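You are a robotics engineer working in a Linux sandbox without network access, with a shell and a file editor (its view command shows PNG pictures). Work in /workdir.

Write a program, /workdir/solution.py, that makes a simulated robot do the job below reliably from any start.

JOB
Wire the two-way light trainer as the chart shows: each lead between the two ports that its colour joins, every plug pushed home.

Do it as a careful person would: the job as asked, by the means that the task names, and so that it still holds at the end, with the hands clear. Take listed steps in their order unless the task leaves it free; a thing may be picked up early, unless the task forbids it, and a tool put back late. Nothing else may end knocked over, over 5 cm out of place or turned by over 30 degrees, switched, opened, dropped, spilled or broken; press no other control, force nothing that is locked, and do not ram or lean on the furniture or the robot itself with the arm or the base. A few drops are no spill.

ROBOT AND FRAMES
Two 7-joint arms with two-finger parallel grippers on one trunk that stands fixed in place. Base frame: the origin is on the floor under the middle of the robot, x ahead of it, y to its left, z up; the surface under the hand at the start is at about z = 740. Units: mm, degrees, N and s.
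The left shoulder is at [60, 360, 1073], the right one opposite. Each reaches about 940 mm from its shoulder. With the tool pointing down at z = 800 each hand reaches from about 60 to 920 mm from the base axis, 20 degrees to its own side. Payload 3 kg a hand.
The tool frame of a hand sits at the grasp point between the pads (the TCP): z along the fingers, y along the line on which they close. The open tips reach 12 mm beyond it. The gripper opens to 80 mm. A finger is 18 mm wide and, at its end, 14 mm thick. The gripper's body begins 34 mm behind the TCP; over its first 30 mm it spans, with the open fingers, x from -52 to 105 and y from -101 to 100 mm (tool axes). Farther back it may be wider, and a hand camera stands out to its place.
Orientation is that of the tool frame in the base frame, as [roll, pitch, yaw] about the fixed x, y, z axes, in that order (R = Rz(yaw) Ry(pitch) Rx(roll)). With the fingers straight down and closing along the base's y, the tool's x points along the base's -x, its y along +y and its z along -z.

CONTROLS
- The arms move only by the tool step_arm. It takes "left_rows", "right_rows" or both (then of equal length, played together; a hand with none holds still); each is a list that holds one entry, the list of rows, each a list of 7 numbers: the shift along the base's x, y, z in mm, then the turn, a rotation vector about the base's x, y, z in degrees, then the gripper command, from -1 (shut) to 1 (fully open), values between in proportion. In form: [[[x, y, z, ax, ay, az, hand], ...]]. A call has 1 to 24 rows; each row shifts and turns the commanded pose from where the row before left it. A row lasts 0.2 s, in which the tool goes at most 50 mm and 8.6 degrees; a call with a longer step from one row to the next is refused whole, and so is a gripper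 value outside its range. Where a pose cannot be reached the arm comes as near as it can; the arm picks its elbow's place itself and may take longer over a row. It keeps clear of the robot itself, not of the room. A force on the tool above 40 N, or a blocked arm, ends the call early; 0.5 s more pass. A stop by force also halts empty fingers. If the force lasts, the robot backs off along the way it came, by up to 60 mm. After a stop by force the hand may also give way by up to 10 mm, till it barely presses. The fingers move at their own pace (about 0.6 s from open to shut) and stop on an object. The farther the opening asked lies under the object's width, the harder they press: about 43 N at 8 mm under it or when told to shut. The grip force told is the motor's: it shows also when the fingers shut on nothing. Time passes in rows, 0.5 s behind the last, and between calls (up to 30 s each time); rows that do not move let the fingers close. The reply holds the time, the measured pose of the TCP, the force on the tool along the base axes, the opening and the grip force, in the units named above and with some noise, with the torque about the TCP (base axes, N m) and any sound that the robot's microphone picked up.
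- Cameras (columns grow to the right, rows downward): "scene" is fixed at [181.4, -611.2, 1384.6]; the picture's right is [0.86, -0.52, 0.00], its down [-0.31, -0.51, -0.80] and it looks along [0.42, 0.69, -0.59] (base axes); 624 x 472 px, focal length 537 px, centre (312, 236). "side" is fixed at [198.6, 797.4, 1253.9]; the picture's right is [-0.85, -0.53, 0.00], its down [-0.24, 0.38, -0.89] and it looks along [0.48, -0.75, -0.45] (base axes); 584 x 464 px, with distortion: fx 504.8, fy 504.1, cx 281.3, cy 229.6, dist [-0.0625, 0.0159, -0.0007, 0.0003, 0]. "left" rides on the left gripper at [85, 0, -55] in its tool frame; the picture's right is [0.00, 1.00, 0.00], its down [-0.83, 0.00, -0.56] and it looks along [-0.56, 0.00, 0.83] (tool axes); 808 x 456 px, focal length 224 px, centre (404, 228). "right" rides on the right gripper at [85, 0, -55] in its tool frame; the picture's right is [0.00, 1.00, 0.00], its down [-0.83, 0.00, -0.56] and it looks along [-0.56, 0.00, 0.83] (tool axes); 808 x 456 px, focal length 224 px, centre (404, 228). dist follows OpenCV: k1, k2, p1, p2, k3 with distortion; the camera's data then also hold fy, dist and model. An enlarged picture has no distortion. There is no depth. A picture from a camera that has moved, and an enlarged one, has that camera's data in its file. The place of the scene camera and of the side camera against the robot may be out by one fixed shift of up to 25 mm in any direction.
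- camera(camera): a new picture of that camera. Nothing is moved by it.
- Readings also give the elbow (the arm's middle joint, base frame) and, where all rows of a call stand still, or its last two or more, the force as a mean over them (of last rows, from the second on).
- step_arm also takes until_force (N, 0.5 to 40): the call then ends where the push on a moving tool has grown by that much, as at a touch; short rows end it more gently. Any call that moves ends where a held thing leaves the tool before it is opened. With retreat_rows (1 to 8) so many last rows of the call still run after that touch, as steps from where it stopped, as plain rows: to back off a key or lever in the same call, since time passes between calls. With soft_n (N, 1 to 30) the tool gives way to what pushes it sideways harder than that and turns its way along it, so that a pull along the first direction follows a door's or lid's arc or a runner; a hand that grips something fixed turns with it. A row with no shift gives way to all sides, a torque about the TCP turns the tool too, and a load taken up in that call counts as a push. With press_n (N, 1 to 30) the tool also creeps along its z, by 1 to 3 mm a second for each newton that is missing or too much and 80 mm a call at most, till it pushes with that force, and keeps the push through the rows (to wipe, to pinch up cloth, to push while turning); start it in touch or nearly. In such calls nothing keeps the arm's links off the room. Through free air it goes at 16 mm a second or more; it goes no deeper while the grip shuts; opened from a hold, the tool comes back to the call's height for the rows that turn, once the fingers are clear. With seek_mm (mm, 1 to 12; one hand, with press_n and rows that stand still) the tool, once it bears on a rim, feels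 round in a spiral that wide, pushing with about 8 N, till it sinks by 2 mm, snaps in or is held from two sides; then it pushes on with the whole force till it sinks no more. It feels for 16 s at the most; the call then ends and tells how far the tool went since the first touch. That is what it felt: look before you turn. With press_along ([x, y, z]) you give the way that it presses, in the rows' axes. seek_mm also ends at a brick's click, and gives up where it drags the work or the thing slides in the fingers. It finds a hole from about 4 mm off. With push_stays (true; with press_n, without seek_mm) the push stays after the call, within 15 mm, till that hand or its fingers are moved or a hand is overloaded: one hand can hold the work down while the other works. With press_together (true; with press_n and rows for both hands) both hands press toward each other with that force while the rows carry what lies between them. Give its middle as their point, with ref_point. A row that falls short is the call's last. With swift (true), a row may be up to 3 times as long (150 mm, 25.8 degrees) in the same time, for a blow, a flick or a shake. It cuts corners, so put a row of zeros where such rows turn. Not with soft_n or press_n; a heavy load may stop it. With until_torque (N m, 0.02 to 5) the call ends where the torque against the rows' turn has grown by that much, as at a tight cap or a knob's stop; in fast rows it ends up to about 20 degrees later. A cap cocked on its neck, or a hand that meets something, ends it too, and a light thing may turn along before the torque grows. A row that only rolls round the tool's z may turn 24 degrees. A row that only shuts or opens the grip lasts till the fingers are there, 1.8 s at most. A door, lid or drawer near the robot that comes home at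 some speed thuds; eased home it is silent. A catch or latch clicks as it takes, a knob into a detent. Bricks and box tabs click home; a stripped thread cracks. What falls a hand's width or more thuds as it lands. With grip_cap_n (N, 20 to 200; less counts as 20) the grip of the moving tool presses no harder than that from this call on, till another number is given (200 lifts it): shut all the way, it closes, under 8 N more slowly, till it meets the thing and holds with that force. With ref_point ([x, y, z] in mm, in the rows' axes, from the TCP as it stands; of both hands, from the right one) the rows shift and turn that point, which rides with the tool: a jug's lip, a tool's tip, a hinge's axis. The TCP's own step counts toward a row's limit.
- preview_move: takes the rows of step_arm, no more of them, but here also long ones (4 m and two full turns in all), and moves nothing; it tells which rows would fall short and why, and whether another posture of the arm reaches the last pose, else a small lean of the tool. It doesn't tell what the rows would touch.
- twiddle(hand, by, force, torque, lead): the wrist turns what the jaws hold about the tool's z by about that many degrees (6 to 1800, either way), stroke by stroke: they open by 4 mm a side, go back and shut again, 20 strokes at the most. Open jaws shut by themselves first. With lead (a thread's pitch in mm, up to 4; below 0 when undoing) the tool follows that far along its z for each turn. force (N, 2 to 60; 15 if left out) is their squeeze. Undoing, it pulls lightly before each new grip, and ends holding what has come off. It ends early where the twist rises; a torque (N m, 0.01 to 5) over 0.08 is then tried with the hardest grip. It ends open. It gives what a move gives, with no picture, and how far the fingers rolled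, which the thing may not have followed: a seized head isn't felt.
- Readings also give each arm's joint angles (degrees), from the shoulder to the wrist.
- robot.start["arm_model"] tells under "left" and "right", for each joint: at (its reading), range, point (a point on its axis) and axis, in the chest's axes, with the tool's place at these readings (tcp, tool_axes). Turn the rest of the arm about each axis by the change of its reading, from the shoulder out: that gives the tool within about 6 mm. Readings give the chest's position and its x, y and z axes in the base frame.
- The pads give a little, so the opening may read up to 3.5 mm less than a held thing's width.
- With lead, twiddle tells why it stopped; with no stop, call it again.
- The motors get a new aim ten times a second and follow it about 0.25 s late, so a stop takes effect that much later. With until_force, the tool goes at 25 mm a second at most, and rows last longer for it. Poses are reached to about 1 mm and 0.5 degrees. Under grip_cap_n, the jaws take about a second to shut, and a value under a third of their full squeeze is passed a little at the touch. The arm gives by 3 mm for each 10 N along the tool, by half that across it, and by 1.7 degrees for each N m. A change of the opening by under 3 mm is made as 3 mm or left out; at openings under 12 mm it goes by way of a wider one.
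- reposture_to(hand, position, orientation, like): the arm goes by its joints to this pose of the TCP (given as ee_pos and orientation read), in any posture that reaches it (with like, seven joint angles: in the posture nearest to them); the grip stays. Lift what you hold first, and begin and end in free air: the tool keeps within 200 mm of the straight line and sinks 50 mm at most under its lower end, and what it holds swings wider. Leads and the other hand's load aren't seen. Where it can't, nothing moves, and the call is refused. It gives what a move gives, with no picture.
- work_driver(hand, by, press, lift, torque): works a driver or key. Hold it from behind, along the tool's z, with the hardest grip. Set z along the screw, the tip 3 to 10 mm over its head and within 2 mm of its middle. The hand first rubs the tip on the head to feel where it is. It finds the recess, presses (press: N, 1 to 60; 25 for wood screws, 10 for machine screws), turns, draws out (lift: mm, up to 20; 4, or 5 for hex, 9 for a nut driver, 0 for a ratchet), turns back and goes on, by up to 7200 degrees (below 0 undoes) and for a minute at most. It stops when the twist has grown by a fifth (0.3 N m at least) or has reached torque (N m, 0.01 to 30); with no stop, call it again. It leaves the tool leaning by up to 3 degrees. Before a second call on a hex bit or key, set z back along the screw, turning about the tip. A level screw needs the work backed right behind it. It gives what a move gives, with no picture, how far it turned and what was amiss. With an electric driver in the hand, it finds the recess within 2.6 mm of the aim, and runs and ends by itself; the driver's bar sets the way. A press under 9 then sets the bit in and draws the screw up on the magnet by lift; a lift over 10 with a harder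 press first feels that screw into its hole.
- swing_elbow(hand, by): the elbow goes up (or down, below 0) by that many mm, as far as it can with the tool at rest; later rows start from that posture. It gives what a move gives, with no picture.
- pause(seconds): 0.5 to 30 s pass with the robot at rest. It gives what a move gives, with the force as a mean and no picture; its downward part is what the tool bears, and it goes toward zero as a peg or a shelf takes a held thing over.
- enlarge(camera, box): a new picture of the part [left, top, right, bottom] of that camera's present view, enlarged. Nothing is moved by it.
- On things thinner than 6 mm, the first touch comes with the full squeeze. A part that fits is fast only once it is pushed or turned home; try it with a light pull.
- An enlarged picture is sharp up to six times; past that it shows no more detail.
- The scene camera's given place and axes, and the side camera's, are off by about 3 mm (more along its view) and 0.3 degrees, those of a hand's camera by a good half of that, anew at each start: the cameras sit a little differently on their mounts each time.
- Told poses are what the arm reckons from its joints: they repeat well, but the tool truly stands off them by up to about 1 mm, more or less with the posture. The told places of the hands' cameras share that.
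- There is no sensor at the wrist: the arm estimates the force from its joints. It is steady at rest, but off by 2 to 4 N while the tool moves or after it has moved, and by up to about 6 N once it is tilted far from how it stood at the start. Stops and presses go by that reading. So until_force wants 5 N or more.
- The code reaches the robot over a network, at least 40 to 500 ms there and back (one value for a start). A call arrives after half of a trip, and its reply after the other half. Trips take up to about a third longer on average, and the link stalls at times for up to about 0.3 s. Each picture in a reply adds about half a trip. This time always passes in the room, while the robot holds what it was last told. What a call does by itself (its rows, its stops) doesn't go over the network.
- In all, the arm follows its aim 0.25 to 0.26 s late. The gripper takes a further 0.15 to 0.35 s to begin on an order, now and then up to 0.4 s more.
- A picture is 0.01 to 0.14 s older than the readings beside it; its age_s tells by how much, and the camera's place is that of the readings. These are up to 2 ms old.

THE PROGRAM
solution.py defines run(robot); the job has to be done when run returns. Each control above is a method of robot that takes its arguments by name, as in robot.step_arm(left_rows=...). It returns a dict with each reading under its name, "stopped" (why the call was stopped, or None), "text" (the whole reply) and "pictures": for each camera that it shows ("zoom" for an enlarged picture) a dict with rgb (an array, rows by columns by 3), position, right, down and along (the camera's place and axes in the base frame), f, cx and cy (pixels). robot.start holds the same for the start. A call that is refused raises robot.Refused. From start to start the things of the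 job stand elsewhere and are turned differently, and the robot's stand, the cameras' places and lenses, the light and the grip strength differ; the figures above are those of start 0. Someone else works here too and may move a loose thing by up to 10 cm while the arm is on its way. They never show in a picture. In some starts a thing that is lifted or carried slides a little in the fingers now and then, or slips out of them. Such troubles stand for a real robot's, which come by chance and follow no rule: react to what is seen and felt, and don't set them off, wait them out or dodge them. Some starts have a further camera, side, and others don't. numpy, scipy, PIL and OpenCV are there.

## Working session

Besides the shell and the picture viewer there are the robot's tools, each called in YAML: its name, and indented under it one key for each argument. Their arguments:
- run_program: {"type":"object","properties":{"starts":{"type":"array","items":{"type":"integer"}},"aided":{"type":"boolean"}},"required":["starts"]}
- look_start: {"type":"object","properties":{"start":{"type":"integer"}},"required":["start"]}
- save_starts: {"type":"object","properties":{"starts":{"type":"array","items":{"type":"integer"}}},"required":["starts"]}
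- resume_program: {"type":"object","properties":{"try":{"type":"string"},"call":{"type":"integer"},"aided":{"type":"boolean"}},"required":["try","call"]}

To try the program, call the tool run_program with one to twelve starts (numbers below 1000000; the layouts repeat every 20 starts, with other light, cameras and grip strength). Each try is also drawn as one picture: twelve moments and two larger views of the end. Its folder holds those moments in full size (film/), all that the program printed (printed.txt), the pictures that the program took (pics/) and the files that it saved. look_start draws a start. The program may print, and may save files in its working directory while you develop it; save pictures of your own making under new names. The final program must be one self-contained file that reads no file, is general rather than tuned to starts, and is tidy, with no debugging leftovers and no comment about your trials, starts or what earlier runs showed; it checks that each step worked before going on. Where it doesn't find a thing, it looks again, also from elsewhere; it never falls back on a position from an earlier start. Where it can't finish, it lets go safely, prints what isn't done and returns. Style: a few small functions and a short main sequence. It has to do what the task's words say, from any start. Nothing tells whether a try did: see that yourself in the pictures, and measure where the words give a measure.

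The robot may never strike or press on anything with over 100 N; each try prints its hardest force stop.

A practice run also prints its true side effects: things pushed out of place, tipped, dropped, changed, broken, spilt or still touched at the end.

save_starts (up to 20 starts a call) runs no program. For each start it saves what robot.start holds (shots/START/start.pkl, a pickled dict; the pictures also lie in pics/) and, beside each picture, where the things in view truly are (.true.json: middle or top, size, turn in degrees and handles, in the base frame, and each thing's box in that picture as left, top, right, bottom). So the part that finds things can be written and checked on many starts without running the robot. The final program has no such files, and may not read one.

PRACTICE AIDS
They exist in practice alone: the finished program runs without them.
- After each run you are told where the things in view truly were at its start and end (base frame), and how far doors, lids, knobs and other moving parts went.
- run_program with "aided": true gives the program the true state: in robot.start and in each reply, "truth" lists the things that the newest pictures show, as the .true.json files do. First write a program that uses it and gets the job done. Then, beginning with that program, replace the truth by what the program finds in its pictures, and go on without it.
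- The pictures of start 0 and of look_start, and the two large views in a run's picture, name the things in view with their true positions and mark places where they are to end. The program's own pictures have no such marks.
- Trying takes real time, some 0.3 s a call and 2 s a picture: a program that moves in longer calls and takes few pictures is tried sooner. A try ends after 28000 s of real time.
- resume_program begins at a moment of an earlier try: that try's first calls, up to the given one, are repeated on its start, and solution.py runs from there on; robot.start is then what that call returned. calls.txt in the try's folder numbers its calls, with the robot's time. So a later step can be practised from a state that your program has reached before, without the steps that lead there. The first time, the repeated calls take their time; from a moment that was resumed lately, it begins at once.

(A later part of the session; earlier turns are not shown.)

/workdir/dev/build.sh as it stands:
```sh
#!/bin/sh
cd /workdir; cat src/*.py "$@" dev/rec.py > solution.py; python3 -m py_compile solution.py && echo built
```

```bash
cd /workdir && cp -r src old/src_054 && dev/build.sh && cat src/a_base.py src/b_find.py
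```

```text
built
"""Wires the two-way light trainer as its chart shows.

A lead is walked from its rack to its ports one plug at a time, so that its other plug always
stands in a hole.  Everything is measured with the hand cameras.
"""
import contextlib
import functools
import heapq
import itertools
from collections import namedtuple

import cv2
import numpy as np
from scipy import ndimage
from scipy.optimize import least_squares, linear_sum_assignment
from scipy.spatial import cKDTree
from scipy.spatial.transform import Rotation as Rot

UP = np.array([0.0, 0.0, 1.0])
TABLE_Z = 740.0

# The trainer: its ports in its own frame (x away from the robot, y to the left).
PORT_NAMES = ['SUPPLY L', 'SUPPLY N', 'SUPPLY E', 'LAMP N', 'LAMP E', 'LAMP L', 'UPSTAIRS L1',
              'UPSTAIRS L2', 'UPSTAIRS COM', 'FUSE IN', 'FUSE OUT', 'METER IN', 'METER OUT',
              'DOWNSTAIRS L1', 'DOWNSTAIRS L2', 'DOWNSTAIRS COM']
PORTS = np.array([(55, y) for y in (148, 112, 76, 36, 0, -36, -76, -112, -148)]
                 + [(-55, y) for y in (132, 92, 20, -20, -76, -112, -148)], float)
PORT_RADIUS = 7.5
PANEL_HEIGHT = 40.0
FACE = ((-82, 138), (-170, 170))

# A rack: its top and its holes in its own frame.
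RACK_SIZE = np.array([305.0, 170.0])
RACK_HOLES = np.array([(x, y) for x in (-127.5, -42.5, 42.5, 127.5) for y in (-65, 65)])
RACK_HEIGHT = 22.0

# The chart: an A3 sheet that leans back and shows the ports as dots.
CHART_SCALE = 1.135
CHART_HALF_WIDTH = 210.0

# The hand, in its own frame.
FINGERTIP = np.array([0.0, 0.0, 12.0])
FREE_SIGHT = np.array([-0.35, 0.0, 0.94])
WRIST_ANGLES = np.arange(-195.0, 106.0, 12.0)
MAX_STRETCH = 712.0
TRAVEL_Z = 985.0


class Trouble(Exception):
    """A step did not work."""


class Snagged(Exception):
    """A lead hangs on a hand, which therefore has to stay where it is."""


def unit(v):
    return v / np.linalg.norm(v, axis=-1, keepdims=True)


def turn2(angle):
    return np.array([[np.cos(angle), -np.sin(angle)], [np.sin(angle), np.cos(angle)]])


def wrap(degrees):
    return (degrees + 180) % 360 - 180


def bearing(v):
    return np.degrees(np.arctan2(v[..., 1], v[..., 0]))


def at_height(xy, z):
    xy = np.asarray(xy, float)[..., :2]
    return np.concatenate([xy, np.full(xy.shape[:-1] + (1,), float(z))], axis=-1)


def heading(yaw):
    yaw = np.radians(yaw)
    return np.stack([np.cos(yaw), np.sin(yaw), 0 * yaw], axis=-1)


def tool_axes(yaw, lean):
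    """A hand's axes as rows: fingers down, the camera looking towards `yaw`, its side raised by `lean`."""
    yaw, lean = np.broadcast_arrays(yaw, np.radians(lean))
    back, cos, sin = -heading(yaw), np.cos(lean)[..., None], np.sin(lean)[..., None]
    return np.stack([cos * back + sin * UP, heading(yaw + 90), sin * back - cos * UP], axis=-2)


def attitude(yaw, lean=0.0):
    return Rot.from_matrix(tool_axes(yaw, lean).T)


def lattice(*ranges):
    """All combinations of values from (half width, step) ranges round zero."""
    axes = [np.arange(-round(half / step), round(half / step) + 1) * step for half, step in ranges]
    return np.stack(np.meshgrid(*axes, indexing='ij'), axis=-1).reshape(-1, len(axes))


def placed(points, pose):
    """Points of a level thing in the base frame, for its pose: x, y, z of its top and its turn."""
    return at_height(points @ turn2(pose[3]).T + pose[:2], pose[2])


def tint(rgb, white):
    """A colour as three numbers that change little with the light."""
    red, green, blue = np.moveaxis(np.log(150 * rgb / white + 4), -1, 0)
    return np.stack([red - green, green - blue, 0.6 * np.maximum.reduce([red, green, blue])], axis=-1)


class View:
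    """A picture with its camera's place in the base frame."""

    def __init__(self, picture, mount=np.zeros(6), pixels=True):
        self.picture = picture
        self.rgb = np.asarray(picture['rgb'], np.float32) if pixels else None
        told = np.array([picture['right'], picture['down'], picture['along']], float)
        self.axes = Rot.from_rotvec(mount[3:], degrees=True).as_matrix() @ told
        self.origin = np.asarray(picture['position'], float) + mount[:3] @ told
        self.f = picture['f']
        self.centre = np.array([picture['cx'], picture['cy']], float)

    def project(self, points):
        v = (np.asarray(points, float) - self.origin) @ self.axes.T
        return self.centre + self.f * v[..., :2] / np.maximum(v[..., 2:], 1e-3)

    def rays(self, pixels):
        v = (np.asarray(pixels, float) - self.centre) / self.f
        return unit(v @ self.axes[:2] + self.axes[2])

    def on_level(self, pixels, z):
        rays = self.rays(pixels)
        return self.origin + rays * (z - self.origin[2]) / rays[..., 2:]

    def read(self, pixels, image=None):
        """Interpolated picture values; NaN outside the picture."""
        image = self.rgb if image is None else image
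        flat = np.clip(np.reshape(pixels, (-1, 2)) - 0.5, -9, 9999).astype(np.float32)
        count = len(flat)
        grid = np.pad(flat, ((0, -count % 256), (0, 0))).reshape(-1, 256, 2)
        values = cv2.remap(image, grid, None, cv2.INTER_LINEAR, borderValue=(np.nan,) * 4)
        return values.reshape(grid.shape[0] * 256, -1)[:count].reshape(
            np.shape(pixels)[:-1] + image.shape[2:])

    def sample(self, points, image=None):
        return self.read(self.project(points), image)

    def from_above(self, low, high, z, step=1.0):
        """The level z as a map: index [i, j] lies at low + step * (i, j)."""
        grid = np.mgrid[low[0]:high[0]:step, low[1]:high[1]:step].transpose(1, 2, 0)
        return self.sample(at_height(grid, z))


class Hand:
    """One arm with its gripper and camera."""

    def __init__(self, robot, name):
        self.robot, self.name = robot, name
        self.side = 1 if name == 'left' else -1
        self.shoulder = np.add(robot.start['arm_model'][name]['point'][0], robot.start['chest position'])
        self.perch = np.array([430.0, self.side * 430.0, 1060.0])  # where it waits
        self.mount = np.zeros(6)
        self.white = np.ones(3)
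        self.opening = 80.0
        self.heard = ''
        self.take(robot.start)
        picture, inward = robot.start['pictures'][name], self.rot.inv().apply
        self.camera = {key: inward(picture[key]) for key in ('right', 'down', 'along')}  # in the hand's own frame
        self.camera['position'] = inward(picture['position'] - self.pos)
        self.eye = self.own(View(picture))

    def take(self, reply):
        self.reply = reply
        self.heard += reply.get('heard') or ''
        self.pos = np.array(reply[self.name + '_ee_pos'], float)
        self.rot = Rot.from_euler('xyz', reply[self.name + '_orientation'], degrees=True)
        self.force = np.array(reply[self.name + '_contact_force'], float)
        self.width = reply[self.name + '_grip_width']
        self.joints = reply[self.name + '_joint angles']

    def own(self, view):
        """One of its camera's views, in the hand's own frame."""
        return View({**view.picture, **self.camera}, self.mount)

    def yaw_for(self, pos, wrist):
        """The yaw at `pos` for that angle of the last joint."""
        return bearing(pos - self.shoulder) + self.side * wrist

    @property
    def yaw(self):
        """The present yaw, counted so that the wrist can turn straight on to any other."""
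        middle = self.yaw_for(self.pos, np.mean(WRIST_ANGLES))
        return middle + wrap(bearing(self.rot.apply([0, 1, 0])) - 90 - middle)

    @property
    def lean(self):
        return np.degrees(np.arcsin(self.rot.apply([1, 0, 0])[2]))

    def stretch(self, pos, pointing):
        """How far the wrist is from the shoulder with the fingers there, pointing that way."""
        arm = pos - 210 * pointing - self.shoulder
        along = (arm * pointing).sum(axis=-1)
        return np.hypot(along, np.linalg.norm(arm - along[..., None] * pointing, axis=-1) - 88)

    def within_reach(self, pos, rot):
        """That pose, drawn in towards the shoulder if the arm would not reach it."""
        excess = max(self.stretch(pos, rot.apply(UP)) - MAX_STRETCH, 0)
        return pos - 1.1 * excess * unit(at_height(pos - self.shoulder, 0)), rot

    def play(self, steps, **options):
        """Plays rows of shift and turn; False if the arm was stopped on the way."""
        rows = [[float(v) for v in step] + [self.opening / 40 - 1] for step in steps]
        for first in range(0, len(rows), 24):
            self.take(self.robot.step_arm(**{self.name + '_rows': [rows[first:first + 24]]}, **options))
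            if self.reply['stopped']:
                return False
        return True

    def follow(self, poses, stride=40.0, **options):
        steps, pos, rot = [], self.pos, self.rot
        for next_pos, next_rot in poses:
            step = np.r_[next_pos - pos, (next_rot * rot.inv()).as_rotvec(degrees=True)]
            count = int(max(np.linalg.norm(step[:3]) / stride, np.linalg.norm(step[3:]) / 8.4)) + 1
            steps += [step / count] * count
            pos, rot = np.asarray(next_pos, float), next_rot
        return self.play(steps, **options)

    def go(self, pos, rot=None, **options):
        return self.follow([(pos, self.rot if rot is None else rot)], **options)

    def travel(self, pos, yaw, lean=0.0):
        """Goes to a pose over the leads: up, across and down.  False if it did not get there."""
        first = np.r_[self.pos[:2], max(self.pos[2], TRAVEL_Z), self.yaw, self.lean]
        last = np.r_[pos[:2], max(pos[2], TRAVEL_Z), yaw, lean]
        count = int(max(np.linalg.norm((last - first)[:3]) / 45, np.linalg.norm((last - first)[3:]) / 8.2)) + 1
        poses = [(q[:3], attitude(*q[3:])) for q in np.linspace(first, last, count + 1)] + [(pos, attitude(yaw, lean))]
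        self.follow([self.within_reach(*pose) for pose in poses], stride=46)
        return self.is_at(*poses[-1])

    def straighten(self):
        """Undoes the twist that the upper arm gathers as the hand turns to and fro."""
        if abs(self.joints[2]) < 25:
            return
        self.go(*self.within_reach(at_height(self.pos, 1070), self.rot))
        outward = bearing(self.pos - self.shoulder)
        like = [-self.side * outward, 20, 0, 110, 0, 50, self.side * (self.yaw - outward)]
        with contextlib.suppress(self.robot.Refused):
            self.take(self.robot.reposture_to(hand=self.name, position=self.pos.tolist(), like=[float(v) for v in like],
                                              orientation=self.rot.as_euler('xyz', degrees=True).tolist()))
        dlog('straight', np.array(self.joints), self.reply['stopped'])

    def is_at(self, pos, rot):
        return np.linalg.norm(self.pos - pos) < 12 and (self.rot * rot.inv()).magnitude() < 0.05

    def glide(self, points, force):
        """Goes through the points slowly; False if it met that force on the way."""
        return self.follow([self.within_reach(point, self.rot) for point in points], stride=10, until_force=force)

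    def creep(self, points, force):
        """The same more slowly still, so that it stops before a taut lead draws a plug."""
        return self.follow([self.within_reach(point, self.rot) for point in points], stride=2.4, until_force=force)

    def press(self, poses, force):
        """Goes through the poses in small steps while it presses down with that force."""
        return self.follow([(self.pos, self.rot)] * 3 + poses, stride=1.6, press_n=force, press_along=[0, 0, -1])

    def grip(self, opening):
        self.opening = opening
        self.play([np.zeros(6)])

    def rest(self, seconds):
        self.take(self.robot.pause(seconds=seconds))

    def box_round(self, target, height):
        """The part of the camera's picture that shows `height` mm at `target`."""
        spot = self.rot.inv().apply(target - self.pos)
        size = np.array(self.eye.rgb.shape[1::-1])
        part = size * min(1.0, self.eye.f * height / np.linalg.norm(spot - self.eye.origin) / size[1])
        corner = np.clip(self.eye.project(spot) - part / 2, 0, size - part)
        return [int(v) for v in (*corner, *(corner + part))]

    def look(self, box=None):
        reply = self.robot.camera(camera=self.name) if box is None else self.robot.enlarge(camera=self.name, box=box)
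        self.heard += reply.get('heard') or ''
        place = self.pos + self.rot.apply(self.camera['position'])  # so that sight and motion share one frame
        return View({**reply['pictures'][self.name if box is None else 'zoom'], 'position': place}, self.mount)

    def look_from(self, target, yaw, lean, distance, height):
        """Brings `target` into the part of the picture that the fingers leave free, and looks."""
        self.travel(target - attitude(yaw, lean).apply(self.eye.origin + distance * FREE_SIGHT), yaw, lean)
        return self.look(self.box_round(target, height))


# ---------------------------------------------------------------- the trainer

def find_discs(view, low, high, z):
    """Middles of the dark discs of a port's size on the level z."""
    grey = view.from_above(low, high, z).mean(axis=2)
    seen = ndimage.minimum_filter(np.isfinite(grey), 23)
    grey = np.nan_to_num(grey)
    radius = np.hypot(*np.mgrid[-12:13, -12:13])
    mask = ((radius > 3.5) & (radius < 11.5)).astype(np.float32)
    pattern = np.clip((radius - PORT_RADIUS) / 2, -0.5, 0.5)
    pattern = ((pattern - np.average(pattern, weights=mask)) * mask).astype(np.float32)
    mean = cv2.filter2D(grey, -1, mask / mask.sum())
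    spread = np.maximum(cv2.filter2D(grey ** 2, -1, mask / mask.sum()) - mean ** 2, 0)
    spread += 4 + (0.05 * mean) ** 2
    score = seen * cv2.filter2D(grey, -1, pattern) / np.sqrt(spread * mask.sum() * (pattern ** 2).sum())
    return np.argwhere((score == ndimage.maximum_filter(score, 11)) & (score > 0.6)) + np.asarray(low)


def match_ports(spots, scales=(0.97, 1.03), max_turn=1.0, slack=4.0):
    """The best fit of the port pattern to the spots: score, middle, and scale and turn as one number."""
    model, found = PORTS @ [1, 1j], spots @ [1, 1j]
    a, b = np.nonzero(np.triu(np.abs(model[:, None] - model) > 100))
    i, j = np.nonzero(~np.eye(len(found), dtype=bool))
    ratio = (found[j] - found[i])[:, None] / (model[b] - model[a])
    pair, ports = np.nonzero((np.abs(ratio) > scales[0]) & (np.abs(ratio) < scales[1])
                             & (np.abs(np.angle(ratio)) < max_turn))
    if not len(pair):
        return 0, None, None
    ratio = ratio[pair, ports]
    middle = found[i[pair]] - ratio * model[a[ports]]
    laid = middle[:, None] + ratio[:, None] * model
    miss = cKDTree(spots).query(np.stack([laid.real, laid.imag], axis=-1))[0] / np.abs(ratio)[:, None]
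    score = (1 - np.minimum(miss / slack, 1) ** 2).sum(axis=1)
    best = score.argmax()
    return score[best], middle[best], ratio[best]


def measure_port(view, place, least=22):
    """The pixel of the middle of the port within 3 mm of `place`; None unless `least` of 36 points of its rim show."""
    angles = np.linspace(0, 2 * np.pi, 36, endpoint=False)
    spokes = np.c_[np.cos(angles), np.sin(angles), 0 * angles]
    radii = np.arange(3.5, 11.6, 0.2)
    place = np.array(place, float)
    for _ in range(2):
        grey = view.sample(place + spokes[:, None] * radii[:, None]).mean(axis=2)
        rise = ndimage.gaussian_filter1d(np.log(np.nan_to_num(grey, nan=0) + 10), 2, axis=1, order=1)
        peak = rise[:, 1:-1].argmax(axis=1) + 1
        before, top, after = (rise[np.arange(len(peak)), peak + k] for k in (-1, 0, 1))
        edge = radii[peak] + 0.1 * np.clip((before - after) / (before - 2 * top + after - 1e-9), -1, 1)
        clear = (top > 0.025) & np.isfinite(grey).all(axis=1)
        if clear.sum() < 20:
            return None
        fit = least_squares(lambda q: (spokes[:, :2] @ q[:2] + q[2] - edge)[clear], [0, 0, PORT_RADIUS],
                            loss='cauchy', f_scale=0.2)
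        place[:2] += fit.x[:2]
    if (np.abs(fit.fun) < 0.35).sum() < least or abs(fit.x[2] - PORT_RADIUS) > 0.6:
        return None
    return view.project(place)


def sight_ports(view, pose):
    """Which ports the view shows, and at which pixels."""
    pixels = {i: measure_port(view, place) for i, place in enumerate(placed(PORTS, pose))}
    seen = [i for i, pixel in pixels.items() if pixel is not None]
    return seen, np.array([pixels[i] for i in seen]).reshape(-1, 2)


def search_trainer(view, z):
    """The trainer's rough pose, from anywhere in the view; None if it is not there."""
    low, high = view.origin[:2] - 450, view.origin[:2] + 450
    score, middle, ratio = match_ports(find_discs(view, low, high, z))
    return np.array([middle.real, middle.imag, z, np.angle(ratio)]) if score > 7.5 else None


def calibrate(sightings, pose):
    """One camera's mounting error and the trainer's pose, from views taken from several sides."""
    def misses(q):
        out = [q[:3] / 6, q[3:6] / 0.6, [(q[8] - pose[2]) / 15]]
        for view, seen, pixels in sightings:
            places = placed(PORTS, q[6:])[seen]
            out.append((View(view.picture, q[:6], False).on_level(pixels, q[8]) - places)[:, :2].ravel())
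        return np.concatenate(out)

    fit = least_squares(misses, np.r_[np.zeros(6), pose], loss='soft_l1')
    return fit.x[:6], fit.x[6:], np.std(fit.fun[7:])


def face_print(view, pose, margin=0):
    """The lines and letters on the trainer's face as a map in its frame, if it stood at that pose."""
    grid = np.mgrid[[slice(low - margin, high + margin + 1) for low, high in FACE]].transpose(1, 2, 0)
    grey = np.log(view.sample(placed(grid, pose)).mean(axis=2) + 15)
    return np.clip(np.nan_to_num(cv2.GaussianBlur(grey, (0, 0), 2.5) - cv2.GaussianBlur(grey, (0, 0), 0.8)), -0.1, 0.1)


def follow_trainer(view, face, pose, reach):
    """The trainer's likeliest pose within `reach` mm of that one, by the print on its face: score, pose."""
    def match(turn, margin):
        turned = pose + [0, 0, 0, turn]
        scores = cv2.matchTemplate(face_print(view, turned, margin), face, cv2.TM_CCORR_NORMED)
        scores = cv2.resize(scores, None, fx=5, fy=5, interpolation=cv2.INTER_CUBIC) if margin < 5 else scores
        spot = (np.array(np.unravel_index(scores.argmax(), scores.shape)) + 0.5) / len(scores) - 0.5
        return scores.max(), np.r_[placed(spot * (2 * margin + 1), turned), turned[3]]

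    for margin, turns in ((reach, lattice((reach / 250, 0.015))), (4, lattice((0.012, 0.002)))):
        score, pose = max((match(turn, margin) for turn in turns[:, 0]), key=lambda found: found[0])
    dlog('follow', pose, score)
    return score, pose


def panel_white(view, pose):
    """The colour that the trainer's face has in this camera."""
    return np.nanmedian(view.sample(placed(lattice((90, 6), (150, 6)), pose)), axis=0)


# ---------------------------------------------------------------- the racks and the chart

def find_rack(view, near):
    """The pose of the wooden rack that lies near that point; None if there is none."""
    warmth = np.log(cv2.GaussianBlur(view.rgb, (0, 0), 1) + 8) @ np.float32([1, 0, -1])
    along = np.linspace(-0.9, 0.9, 10)
    rim = np.array([p for end in (-1, 1) for t in along for p in ((t, end), (end, t))])
    outward = np.trunc(rim)
    best = np.array([near[0], near[1], 0.0])
    for gap, ranges in ((7, ((130, 6), (100, 6), (0.4, 0.04))), (3, ((6, 1), (6, 1), (0.04, 0.008))),
                        (1.5, ((1.5, 0.25), (1.5, 0.25), (0.008, 0.002)))):
        trials = best + lattice(*ranges)
        steps = 0
        for side in (-1, 1):
            points = (rim * RACK_SIZE / 2 + side * gap * outward) @ [1, 1j]
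            points = (trials[:, :2] @ [1, 1j])[:, None] + np.exp(1j * trials[:, 2:]) * points
            steps = steps - side * view.sample(at_height(np.dstack([points.real, points.imag]), near[2]), warmth)
        score = np.clip(np.nan_to_num(steps), -0.2, 0.6).mean(axis=1)
        best = trials[score.argmax()]
    dlog('rack', best, score.max())
    return np.array([best[0], best[1], near[2], best[2]]) if score.max() > 0.17 else None


def measure_hole(view, place):
    """Where the view shows a rack's hole, within 4 mm of `place`; that place itself unless the hole shows whole."""
    grey = view.from_above(place[:2] - 7, place[:2] + 7, place[2], 0.25).mean(axis=2)
    dark = np.argwhere(grey < 0.45 * np.median(grey)) * 0.25 - 7
    whole = 190 < len(dark) < 360 and dark.std(axis=0).max() < 1.35
    return place + at_height(dark.mean(axis=0), 0) if whole else place


def plug_colour(view, foot):
    """The colour of the plug that stands with its foot there."""
    points = foot + lattice((2, 2), (2, 2), (10, 2)) + 18 * UP
    return np.median(view.sample(points), axis=0)


def chart_dots(pose):
    """The chart's dots in the base frame, for the place of their middle and the sheet's three angles."""
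    flat = CHART_SCALE * np.c_[0 * PORTS[:, 0], PORTS[:, 1], PORTS[:, 0]]
    return pose[:3] + Rot.from_euler('ZYX', pose[3:], degrees=True).apply(flat)


def find_chart(view, guess):
    """The chart's pose and the tints of its dots.  The tints are None unless every dot is seen."""
    pitch = view.f / np.linalg.norm(guess - view.origin) * CHART_SCALE  # pixels for a mm of the trainer
    radius = 6.5 * pitch
    ink = cv2.GaussianBlur(np.log(view.rgb.min(axis=2) + 10), (0, 0), 1)
    ink = cv2.morphologyEx(ink, cv2.MORPH_CLOSE,
                           cv2.getStructuringElement(cv2.MORPH_ELLIPSE, (2 * int(0.6 * radius) + 1,) * 2))
    blob = cv2.GaussianBlur(ink, (0, 0), 1.2 * radius) - cv2.GaussianBlur(ink, (0, 0), 0.6 * radius)
    spots = np.argwhere((blob == ndimage.maximum_filter(blob, int(2 * radius))) & (blob > 0.1)) + 0.5
    score, middle, ratio = match_ports(spots, (0.7 * pitch, 1.4 * pitch), max_turn=0.3, slack=14)
    if score < 11:
        return None, None
    laid, spots = middle + ratio * (PORTS @ [1, 1j]), spots[:, ::-1]
    pixels, pose = np.c_[laid.imag, laid.real], np.r_[guess, 0, 30, 0]
    for _ in range(2):
        found = spots[cKDTree(spots).query(pixels)[1]]
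        pose = least_squares(lambda q: (view.project(chart_dots(q)) - found).ravel(), pose, loss='soft_l1').x
        pixels = view.project(chart_dots(pose))
    dlog('chart', score, pose, np.abs(pixels - found).max())
    if np.abs(pixels - found).max() > 0.4 * radius:
        return pose, None
    colours = np.median(view.read(pixels[:, None] + lattice((0.4, 0.2), (0.4, 0.2)) * radius), axis=1)
    paper = np.percentile(view.read(pixels[:, None] + lattice((3, 0.5), (3, 0.5)) * radius), 75, axis=1)
    return pose, tint(colours, paper)


def pair_up(tints):
    """Pairs the chart's dots by colour; None if that is in doubt."""
    apart = np.linalg.norm(tints[:, None] - tints, axis=-1) + 99 * np.eye(len(tints))
    mate = apart.argmin(axis=1)
    if (mate[mate] != np.arange(len(mate))).any():
        return None
    return [(dot, int(other)) for dot, other in enumerate(mate) if dot < other]
```

```bash
cd /workdir && cat src/c_plug.py src/e_survey.py
```

```text
# ---------------------------------------------------------------- a plug's pose from its outline

PIN = 18.0          # the pin's length; a plug's foot is where the pin leaves its barrel
PLUG_HEIGHT = 40.0  # from its foot to where the cable leaves it
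GRIP_HEIGHT = 29.0  # the grasp point above the foot
PIVOT = np.array([0.0, 0.0, 6.0])  # about where a plug swings between the pads, in the hand's frame


def contour(start, end, count):
    """Points of a plug's outline and their neighbours, as (height above foot, radius, angle)."""
    steps = (np.arange(count)[:, None] + 0.5) / count
    points = np.stack([np.add(start, np.subtract(end, start) * (steps + k * 0.01)) for k in (0, 1)])
    return np.concatenate([points, points * [1, 1, -1]], axis=1)


FOOT_LINE = np.concatenate([contour((0, 6, 0), (0, 6, 86), 9), contour((0, 6, 86), (4, 6, 86), 3),
                            contour((6, 5.5, 86), (13, 5.5, 86), 5)], axis=1)
SIDE_LINE = contour((13, 5.5, 86), (28, 5.5, 86), 8)
PORT_LINE = contour((0, PORT_RADIUS, 0), (0, PORT_RADIUS, 110), 11)
TIP_LINE = np.concatenate([contour((-18, 0.6, 0), (-18, 0.6, 32), 1), contour((-18, 0.6, 32), (-16, 2, 32), 2),
                           contour((-16, 2, 32), (-16, 2, 88), 3), contour((-16, 2, 88), (-14, 2, 88), 2)], axis=1)
PIN_LINE = contour((-15, 2, 88), (-11, 2, 88), 4)
PAST_LINE = contour((-23, 2, 88), (-19.5, 2, 88), 4)
STILL = (0, 1)


def edge_map(view, blur):
    """Per pixel, the tensor of the colour contrast across any direction."""
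    grey = view.rgb.mean(axis=2)
    smooth = cv2.GaussianBlur(2.2 * view.rgb - 1.2 * grey[..., None], (0, 0), blur)
    level = cv2.GaussianBlur(grey, (0, 0), 6 * blur)[..., None] + 25
    down, right = (g * blur / level for g in np.gradient(smooth, axis=(0, 1)))
    return np.dstack([(right * right).mean(axis=2), (right * down).mean(axis=2), (down * down).mean(axis=2)])


def still_edges(views, blur):
    """The edges that all the views have in common."""
    maps = np.array([edge_map(view, blur) for view in views])
    weakest = (maps[..., 0] + maps[..., 2]).argmin(axis=0)
    return np.take_along_axis(maps, weakest[None, ..., None], axis=0)[0]


def trace(view, line, foot, axis):
    """Pixels and normals of an outline for plugs with the given feet and axes."""
    foot, axis = np.broadcast_arrays(foot, axis)
    across = unit(np.cross(axis, view.origin - foot))
    frame = np.stack([axis, np.cross(across, axis), across], axis=-2)
    height, radius, angle = line.reshape(-1, 3).T
    local = np.c_[height, radius * np.cos(np.radians(angle)), radius * np.sin(np.radians(angle))]
    pixels, beside = np.split(view.project(foot[..., None, :] + local @ frame), 2, axis=-2)
    return pixels, unit(beside - pixels)[..., ::-1] * [1, -1]


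def edge_strength(view, edges, line, foot, axis, half=0.08):
    """For each point of an outline, how well it lies on an edge: 0 to 1, and a half at the contrast `half`."""
    pixels, normals = trace(view, line, foot, axis)
    xx, xy, yy = np.moveaxis(np.nan_to_num(view.read(pixels, edges)), -1, 0)
    nx, ny = np.moveaxis(normals, -1, 0)
    contrast = np.sqrt(np.maximum(xx * nx * nx + 2 * xy * nx * ny + yy * ny * ny, 0))
    return contrast / (contrast + half)


def edge_score(view, edges, line, foot, axis):
    return edge_strength(view, edges, line, foot, axis).mean(axis=-1)


def find_standing_plug(view, foot):
    """The foot of the plug that stands near that place, and how clearly it shows."""
    edges = edge_map(view, 1.8)
    q = np.zeros(4)
    for ranges in (((7, 0.4), (7, 0.4), STILL, STILL), ((0.8, 0.2), (0.8, 0.2), (0.09, 0.015), (0.09, 0.015))):
        trials = q + lattice(*ranges)
        feet, axes = foot + at_height(trials[:, :2], 0), unit(at_height(trials[:, 2:], 1))
        score = edge_score(view, edges, FOOT_LINE, feet, axes) + 0.3 * edge_score(view, edges, SIDE_LINE, feet, axes)
        best = score.argmax()
        q = trials[best]
    return feet[best], score[best] / 1.3


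def seat_gap(view, port):
    """How far the foot of the plug in that port stands above it; None if the view does not show that."""
    edges = edge_map(view, 1.0)
    places = port + at_height(lattice((1.6, 0.2), (1.6, 0.2)), 0)
    gaps = np.arange(-0.4, 9, 0.2)
    rim = edge_score(view, edges, PORT_LINE, places, UP)
    foot = edge_score(view, edges, FOOT_LINE, places + gaps[:, None, None] * UP, UP)
    gap, place = np.unravel_index((foot + rim).argmax(), foot.shape)
    dlog('gap', gaps[gap], foot[gap, place], rim[place], places[place] - port)
    return gaps[gap] if min(foot[gap, place], rim[place]) > 0.45 else None


def swung(swing):
    """In a hand's frame: the axis of a plug whose tip is swung towards the camera, and its side that faces it."""
    cos, sin = np.cos(np.radians(swing)), np.sin(np.radians(swing))
    return np.stack([-sin, 0 * sin, -cos], axis=-1), np.stack([cos, 0 * sin, -sin], axis=-1)


class HeldPlugFit:
    """Fits a plug's pose between the fingers, in the hand's frame, given where it was last known to be.

    The views are of the same part of the hand's picture, so the plug stands still in them.
    A pose is the nearest point of the foot's rim, which the picture pins best (across the view,
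    along it and along the closing line), the swing and a small lean towards one finger.
    """

    def __init__(self, views, foot, swing):
        self.view = views[-1]
        self.coarse, self.fine = still_edges(views, 2.2), still_edges(views, 1.2)
        self.each = [edge_map(view, 1.2) for view in views]
        axis, front = swung(swing)
        self.arm = (PIVOT - foot) @ axis
        self.pivot, self.rim = foot + self.arm * axis, foot + 6 * front
        sight = unit(self.rim - self.view.origin)
        self.shifts = np.array([unit(np.cross([0, 1, 0], sight)), sight, [0, 1, 0]])
        self.best = np.array([0, 0, 0, swing, 0.0])
        self.quality = self.fit_barrel()
        self.fit_pin()
        self.fit_distance()
        self.foot, axis = self.pose(self.best)
        self.tip, self.swing = self.foot - PIN * axis, self.best[3]

    def pose(self, q):
        axis, front = swung(q[..., 3])
        return self.rim + q[..., :3] @ self.shifts - 6 * front, unit(axis + np.radians(q[..., 4:]) * [0, 1, 0])

    def oddness(self, foot, axis):
        """How unlikely a pose is: a plug swings between the pads easily, but seldom slides."""
        slide = ((self.pivot - foot) * axis).sum(axis=-1) - self.arm
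        aside = np.cross(self.pivot - foot, axis)[..., 1]
        return np.log1p(slide ** 2) + 1.5 * np.log1p((aside / 2.5) ** 2)

    def improve(self, score, *ranges):
        return self.choose(score, self.best + lattice(*ranges))

    def choose(self, score, trials):
        scores = score(*self.pose(trials))
        self.best = trials[scores.argmax()]
        return scores.max()

    def outline(self, edges, doubt=0.0):
        return lambda foot, axis: edge_score(self.view, edges, FOOT_LINE, foot, axis) - doubt * self.oddness(foot, axis)

    def fit_barrel(self):
        trials = lattice((16, 0.4), (21, 3), (1.6, 0.4), (16, 8), STILL)
        reach = self.rim + trials[:, :3] @ self.shifts - self.pivot
        length = np.maximum(np.hypot(reach[:, 0], reach[:, 2]), 6)
        trials[:, 3] += np.degrees(np.arctan2(reach[:, 0], reach[:, 2]) - np.arcsin(6 / length))
        self.choose(self.outline(self.coarse, 0.008), trials[(abs(length - self.arm) < 14) & (abs(trials[:, 3] - 10) < 56)])
        self.improve(self.outline(self.coarse, 0.008), (0.6, 0.2), (4, 1), (0.4, 0.2), (9, 3), (2, 2))
        return self.improve(self.outline(self.fine), (0.2, 0.05), (2, 0.5), (0.2, 0.05), (2, 2), STILL)

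    def fit_pin(self):
        def score(foot, axis):
            tip, side, past = (np.array([edge_strength(self.view, edges, line, foot, axis, 0.03) for edges in self.each])
                               for line in (TIP_LINE, PIN_LINE, PAST_LINE))
            common = np.sqrt(tip.mean(axis=0) * tip.min(axis=0)).mean(axis=-1)
            ends = side.mean(axis=0).mean(axis=-1) - past.min(axis=0).mean(axis=-1)
            return common + 0.4 * ends + 0.5 * self.outline(self.coarse, 0.04)(foot, axis)

        self.improve(score, STILL, STILL, STILL, (20, 0.5), (3, 0.75))
        self.improve(self.outline(self.fine), (0.3, 0.05), (1, 0.5), (0.3, 0.05), STILL, STILL)
        self.improve(score, STILL, STILL, STILL, (2, 0.25), (1, 0.25))

    def fit_distance(self):
        """The barrel's width tells its distance only roughly, so the likelier pose along the line of sight is taken."""
        steps = np.arange(-8, 8.01, 0.1)
        trials = self.best + steps[:, None] * np.r_[unit(self.shifts @ (self.pose(self.best)[0] - self.view.origin)), 0, 0]
        self.choose(lambda foot, axis: -self.oddness(foot, axis) - (steps / 3.5) ** 2, trials)


# ---------------------------------------------------------------- a plug in any pose

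BODY_LINE = np.concatenate([contour((1, 4, 90), (31, 4, 90), 5), contour((36, 0.5, 90), (56, 0.5, 90), 4)], axis=1)
BESIDE_LINE = np.concatenate([contour((0, 7.5, 90), (32, 7.5, 90), 3), contour((32, 7.5, 100), (32, 7.5, 145), 3),
                              contour((-1, 7.5, 0), (-1, 7.5, 60), 5), contour((-14, 1, 90), (-24, 1, 90), 2)], axis=1)
BARREL_LINE = np.concatenate([contour((0, 6, 0), (0, 6, 90), 6), contour((0, 6, 90), (4, 6, 90), 1),
                              contour((7, 5.5, 90), (26, 5.5, 90), 5), contour((28, 5.9, 90), (32, 5.9, 90), 1),
                              contour((32, 5.8, 90), (32, 5.8, 140), 5), contour((38, 2.8, 90), (40, 2.5, 90), 1)], axis=1)
MIDDLE = 16.0  # the barrel's middle above the foot
GLOW = np.array([0.05, 0.07, -0.08])  # what the rack's wood adds to a plug's tint
BACKGROUNDS = (((0.16, 0.26, 2.85), (0.07, 0.09, 0.4)),     # the tint of wood, and its spread
               ((-0.1, -0.1, 2.8), (0.2, 0.2, 0.22)),       # the table and the trainer's face
               ((-0.25, -0.28, 2.2), (0.11, 0.11, 0.25)))   # the trainer's sides


def likeness(view, white, colour, others):
    """Per pixel, from 0 to 1, how likely it shows a lead of that tint rather than another lead or what lies behind."""
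    def near(centre, spread):
        return np.exp(-0.5 * np.square((seen - centre) / spread).sum(axis=-1))

    seen = tint(cv2.GaussianBlur(view.rgb, (0, 0), 1), white)
    own = near(colour - GLOW, 0.3)
    rest = sum(near(other - GLOW, 0.2) for other in others) + 3 * sum(near(*model) for model in BACKGROUNDS)
    return (own / (own + rest + 0.05)).astype(np.float32)


class PlugSearch:
    """Finds a plug of some tint, however it lies or hangs, in one view or several.

    A pose is the barrel's middle and its axis; `oddness` tells how unlikely poses are.
    """

    def __init__(self, views, white, colour, others, oddness):
        self.views, self.oddness = views, oddness
        self.likes = [likeness(view, white, colour, others) for view in views]
        self.edges = [[edge_map(view, blur) for view in views] for blur in (2.4, 1.2)]

    def match(self, feet, axes, fine):
        """How well poses fit.  The fine score leaves out the barrel's own colour, which would favour a smaller one."""
        scores = []
        for view, like, edges in zip(self.views, self.likes, self.edges[fine]):
            body, beside = (np.nan_to_num(view.read(trace(view, line, feet, axes)[0], like), nan=0.2).mean(axis=-1)
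                            for line in (BODY_LINE, BESIDE_LINE))
            outline = edge_score(view, edges, BARREL_LINE, feet, axes)
            sideways = np.linalg.norm(np.cross(axes, unit(feet - view.origin)), axis=-1)
            scores.append(outline - 0.6 * beside if fine else (body - 1.5 * beside) * (0.1 + outline + np.minimum(sideways, 0.5)))
        return np.mean(scores, axis=0)

    def best(self, middles, axes, fine=False):
        """Of these poses, the one that fits best: its score, the barrel's middle, and its axis."""
        middles, axes = (part.reshape(-1, 3) for part in np.broadcast_arrays(middles, unit(axes)))
        scores = self.match(middles - MIDDLE * axes, axes, fine) - self.oddness(middles, axes)
        return scores.max(), middles[scores.argmax()], axes[scores.argmax()]

    def refine(self, middle, axis, fine):
        sight = unit(middle - self.views[0].origin)
        across = unit(np.cross(sight, axis))
        for step in (0.5, 0.4, 0.3, 0.2, 0.1) if fine else (1.5, 0.8):
            q = step * lattice((2, 1), (2, 1), (24, 8), (0.12, 0.06), (0.12, 0.06))
            fit = self.best(middle + q[:, :3] @ [across, np.cross(across, sight), sight],
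                            axis + q[:, 3:] @ [across, np.cross(across, axis)], fine)
            _, middle, axis = fit
        return fit

    def find(self, grid):
        """The same, near the places of a grid that are not NaN."""
        solid = 0
        for view, like in zip(self.views, self.likes):
            scale = view.f / np.linalg.norm(np.nanmean(grid, axis=(0, 1, 2)) - view.origin)
            barrels = ndimage.minimum_filter(like - ndimage.grey_opening(like, int(22 * scale)), int(6 * scale))
            solid = solid + np.sqrt(np.nan_to_num(view.sample(np.nan_to_num(grid), barrels)))
        solid = ndimage.gaussian_filter(solid, 1) * np.isfinite(grid[..., 0])
        peaks = np.argsort(-solid * (solid == ndimage.maximum_filter(solid, 7)), axis=None)[:12]
        axes = lattice(*[(1, 0.125)] * 3)
        axes = unit(axes[(np.abs(axes).max(axis=1) > 0.99) & (axes[:, 2] > -0.3)])
        starts = []
        for peak in grid.reshape(-1, 3)[peaks]:
            likely = axes[self.oddness(peak, axes) < self.oddness(peak, axes).min() + 0.3]
            starts += [self.best(peak + np.arange(-15, 16, 3)[:, None, None] * likely, likely)]
        fits = [self.refine(*start[1:], False) for start in sorted(starts, key=lambda fit: -fit[0])[:5]]
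        score, middle, axis = max(fits, key=lambda fit: fit[0])
        return (score, *self.refine(middle, axis, True)[1:])


# ---------------------------------------------------------------- the survey

def park(hand):
    if np.linalg.norm(hand.pos - hand.perch) > 20:
        hand.travel(hand.perch, 0.0)


def call_up(bench, hand):
    """Gets the other hand out of this one's way."""
    for other in bench.hands:
        if other is not hand:
            park(other)


def glimpse_trainer(robot, hands):
    """The trainer's rough pose, from where the hands are or from higher up."""
    def views():
        for hand in hands:
            yield View(robot.start['pictures'][hand.name])
        for x, hand in itertools.product((480.0, 620.0), hands):
            hand.travel(np.array([x, hand.side * 120.0, 1080.0]), 0.0, 10.0)
            yield hand.look()
            park(hand)

    for view in views():
        pose = search_trainer(view, TABLE_Z + PANEL_HEIGHT)
        if pose is not None:
            return pose
    raise Trouble('the trainer was not found')


def measure_trainer(hand, pose):
    """Looks at the trainer from several sides, which gives how the camera sits, its pose and the print on its face."""
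    target = pose[:3] + [-20, 45 * hand.side, 0]
    sightings = []
    for turn, lean in ((0, -18), (50, 15), (110, -5), (165, 18)):
        dtag('cal')
        view = hand.look_from(target, -hand.side * turn, lean, 250, 330)
        rough = search_trainer(view, pose[2])
        if rough is not None:
            sightings.append((view, *sight_ports(view, rough)))
            hand.white = panel_white(view, rough)
    sightings = [sighting for sighting in sightings if len(sighting[1]) >= 6]
    if len(sightings) < 3:
        raise Trouble('the trainer was not seen clearly')
    hand.mount, pose, error = calibrate(sightings, pose)
    dlog('cal', hand.name, hand.mount, pose, error, [len(s[1]) for s in sightings])
    if error > 0.8:
        raise Trouble('the views of the trainer do not agree')
    return pose, [face_print(View(view.picture, hand.mount), pose) for view, _, _ in sightings]


def survey_rack(hand, trainer):
    """The pose of the rack on this hand's side, and the tint of each of its leads."""
    near = trainer[:3] + [40, 300 * hand.side, RACK_HEIGHT - PANEL_HEIGHT]
    for distance in (320, 420, 320, 360):
        dtag('rack')
        view = hand.look_from(near, -hand.side * 90, 20, distance, 300)
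        rack = find_rack(view, near)
        if rack is not None and (np.abs(rack[:2] - near[:2]) < (90, 45)).all():
            colours = [plug_colour(view, foot) for foot in placed(RACK_HOLES, rack)]
            if np.isfinite(colours).all():
                return rack, tint(np.reshape(colours, (-1, 2, 3)).mean(axis=1), hand.white)
        near = near if rack is None else rack[:3]
    raise Trouble('the %s rack was not found' % hand.name)


def read_chart(hand, trainer):
    """The chart's pose, the pairs of ports that it joins, and each pair's tint."""
    pose = None
    for aside, yaw, lean in ((0, 0, -27), (-110, 0, -20), (110, -20, -24), (0, 20, -24), (0, 0, -33)):
        dtag('chart')
        guess = trainer[:3] + [310, aside, 50] if pose is None else pose[:3]
        pose, tints = find_chart(hand.look_from(guess, yaw, lean, 400, 480 if pose is None else 360), guess)
        pairs = None if tints is None else pair_up(tints)
        if pairs:
            return pose, pairs, np.array([tints[list(pair)].mean(axis=0) for pair in pairs])
    raise Trouble('the chart could not be read')


def survey(robot, hands):
    trainer = glimpse_trainer(robot, hands)
    prints, racks, tints = [], [], []
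    park(hands[1])
    for hand in hands:
        pose, seen = measure_trainer(hand, trainer)
        trainer, prints = (pose if hand is hands[0] else (trainer + pose) / 2), prints + seen
        if hand is hands[0]:
            chart, pairs, inks = read_chart(hand, trainer)
        rack, rack_tints = survey_rack(hand, trainer)
        racks.append(rack)
        tints.extend(rack_tints)
        park(hand)
    apart = np.linalg.norm(inks[:, None] - np.array(tints), axis=-1)
    leads = [Lead(pairs[pair], (len(PORTS) + 2 * row, len(PORTS) + 2 * row + 1), tints[row])
             for pair, row in zip(*linear_sum_assignment(apart ** 2))]
    dlog('leads', np.array([(min(lead.holes) - 16) // 2 for lead in leads]), pairs, apart[linear_sum_assignment(apart ** 2)])
    return Bench(hands, trainer, np.median(prints, axis=0), racks, chart, leads)


def look_again(bench):
    """Finds the trainer and the racks anew."""
    for side, hand in enumerate(bench.hands):
        call_up(bench, hand)
        dtag('again')
        bench.track(hand.look_from(bench.trainer[:3], 0, 5, 330, 420))
        bench.racks[side] = survey_rack(hand, bench.trainer)[0]
```

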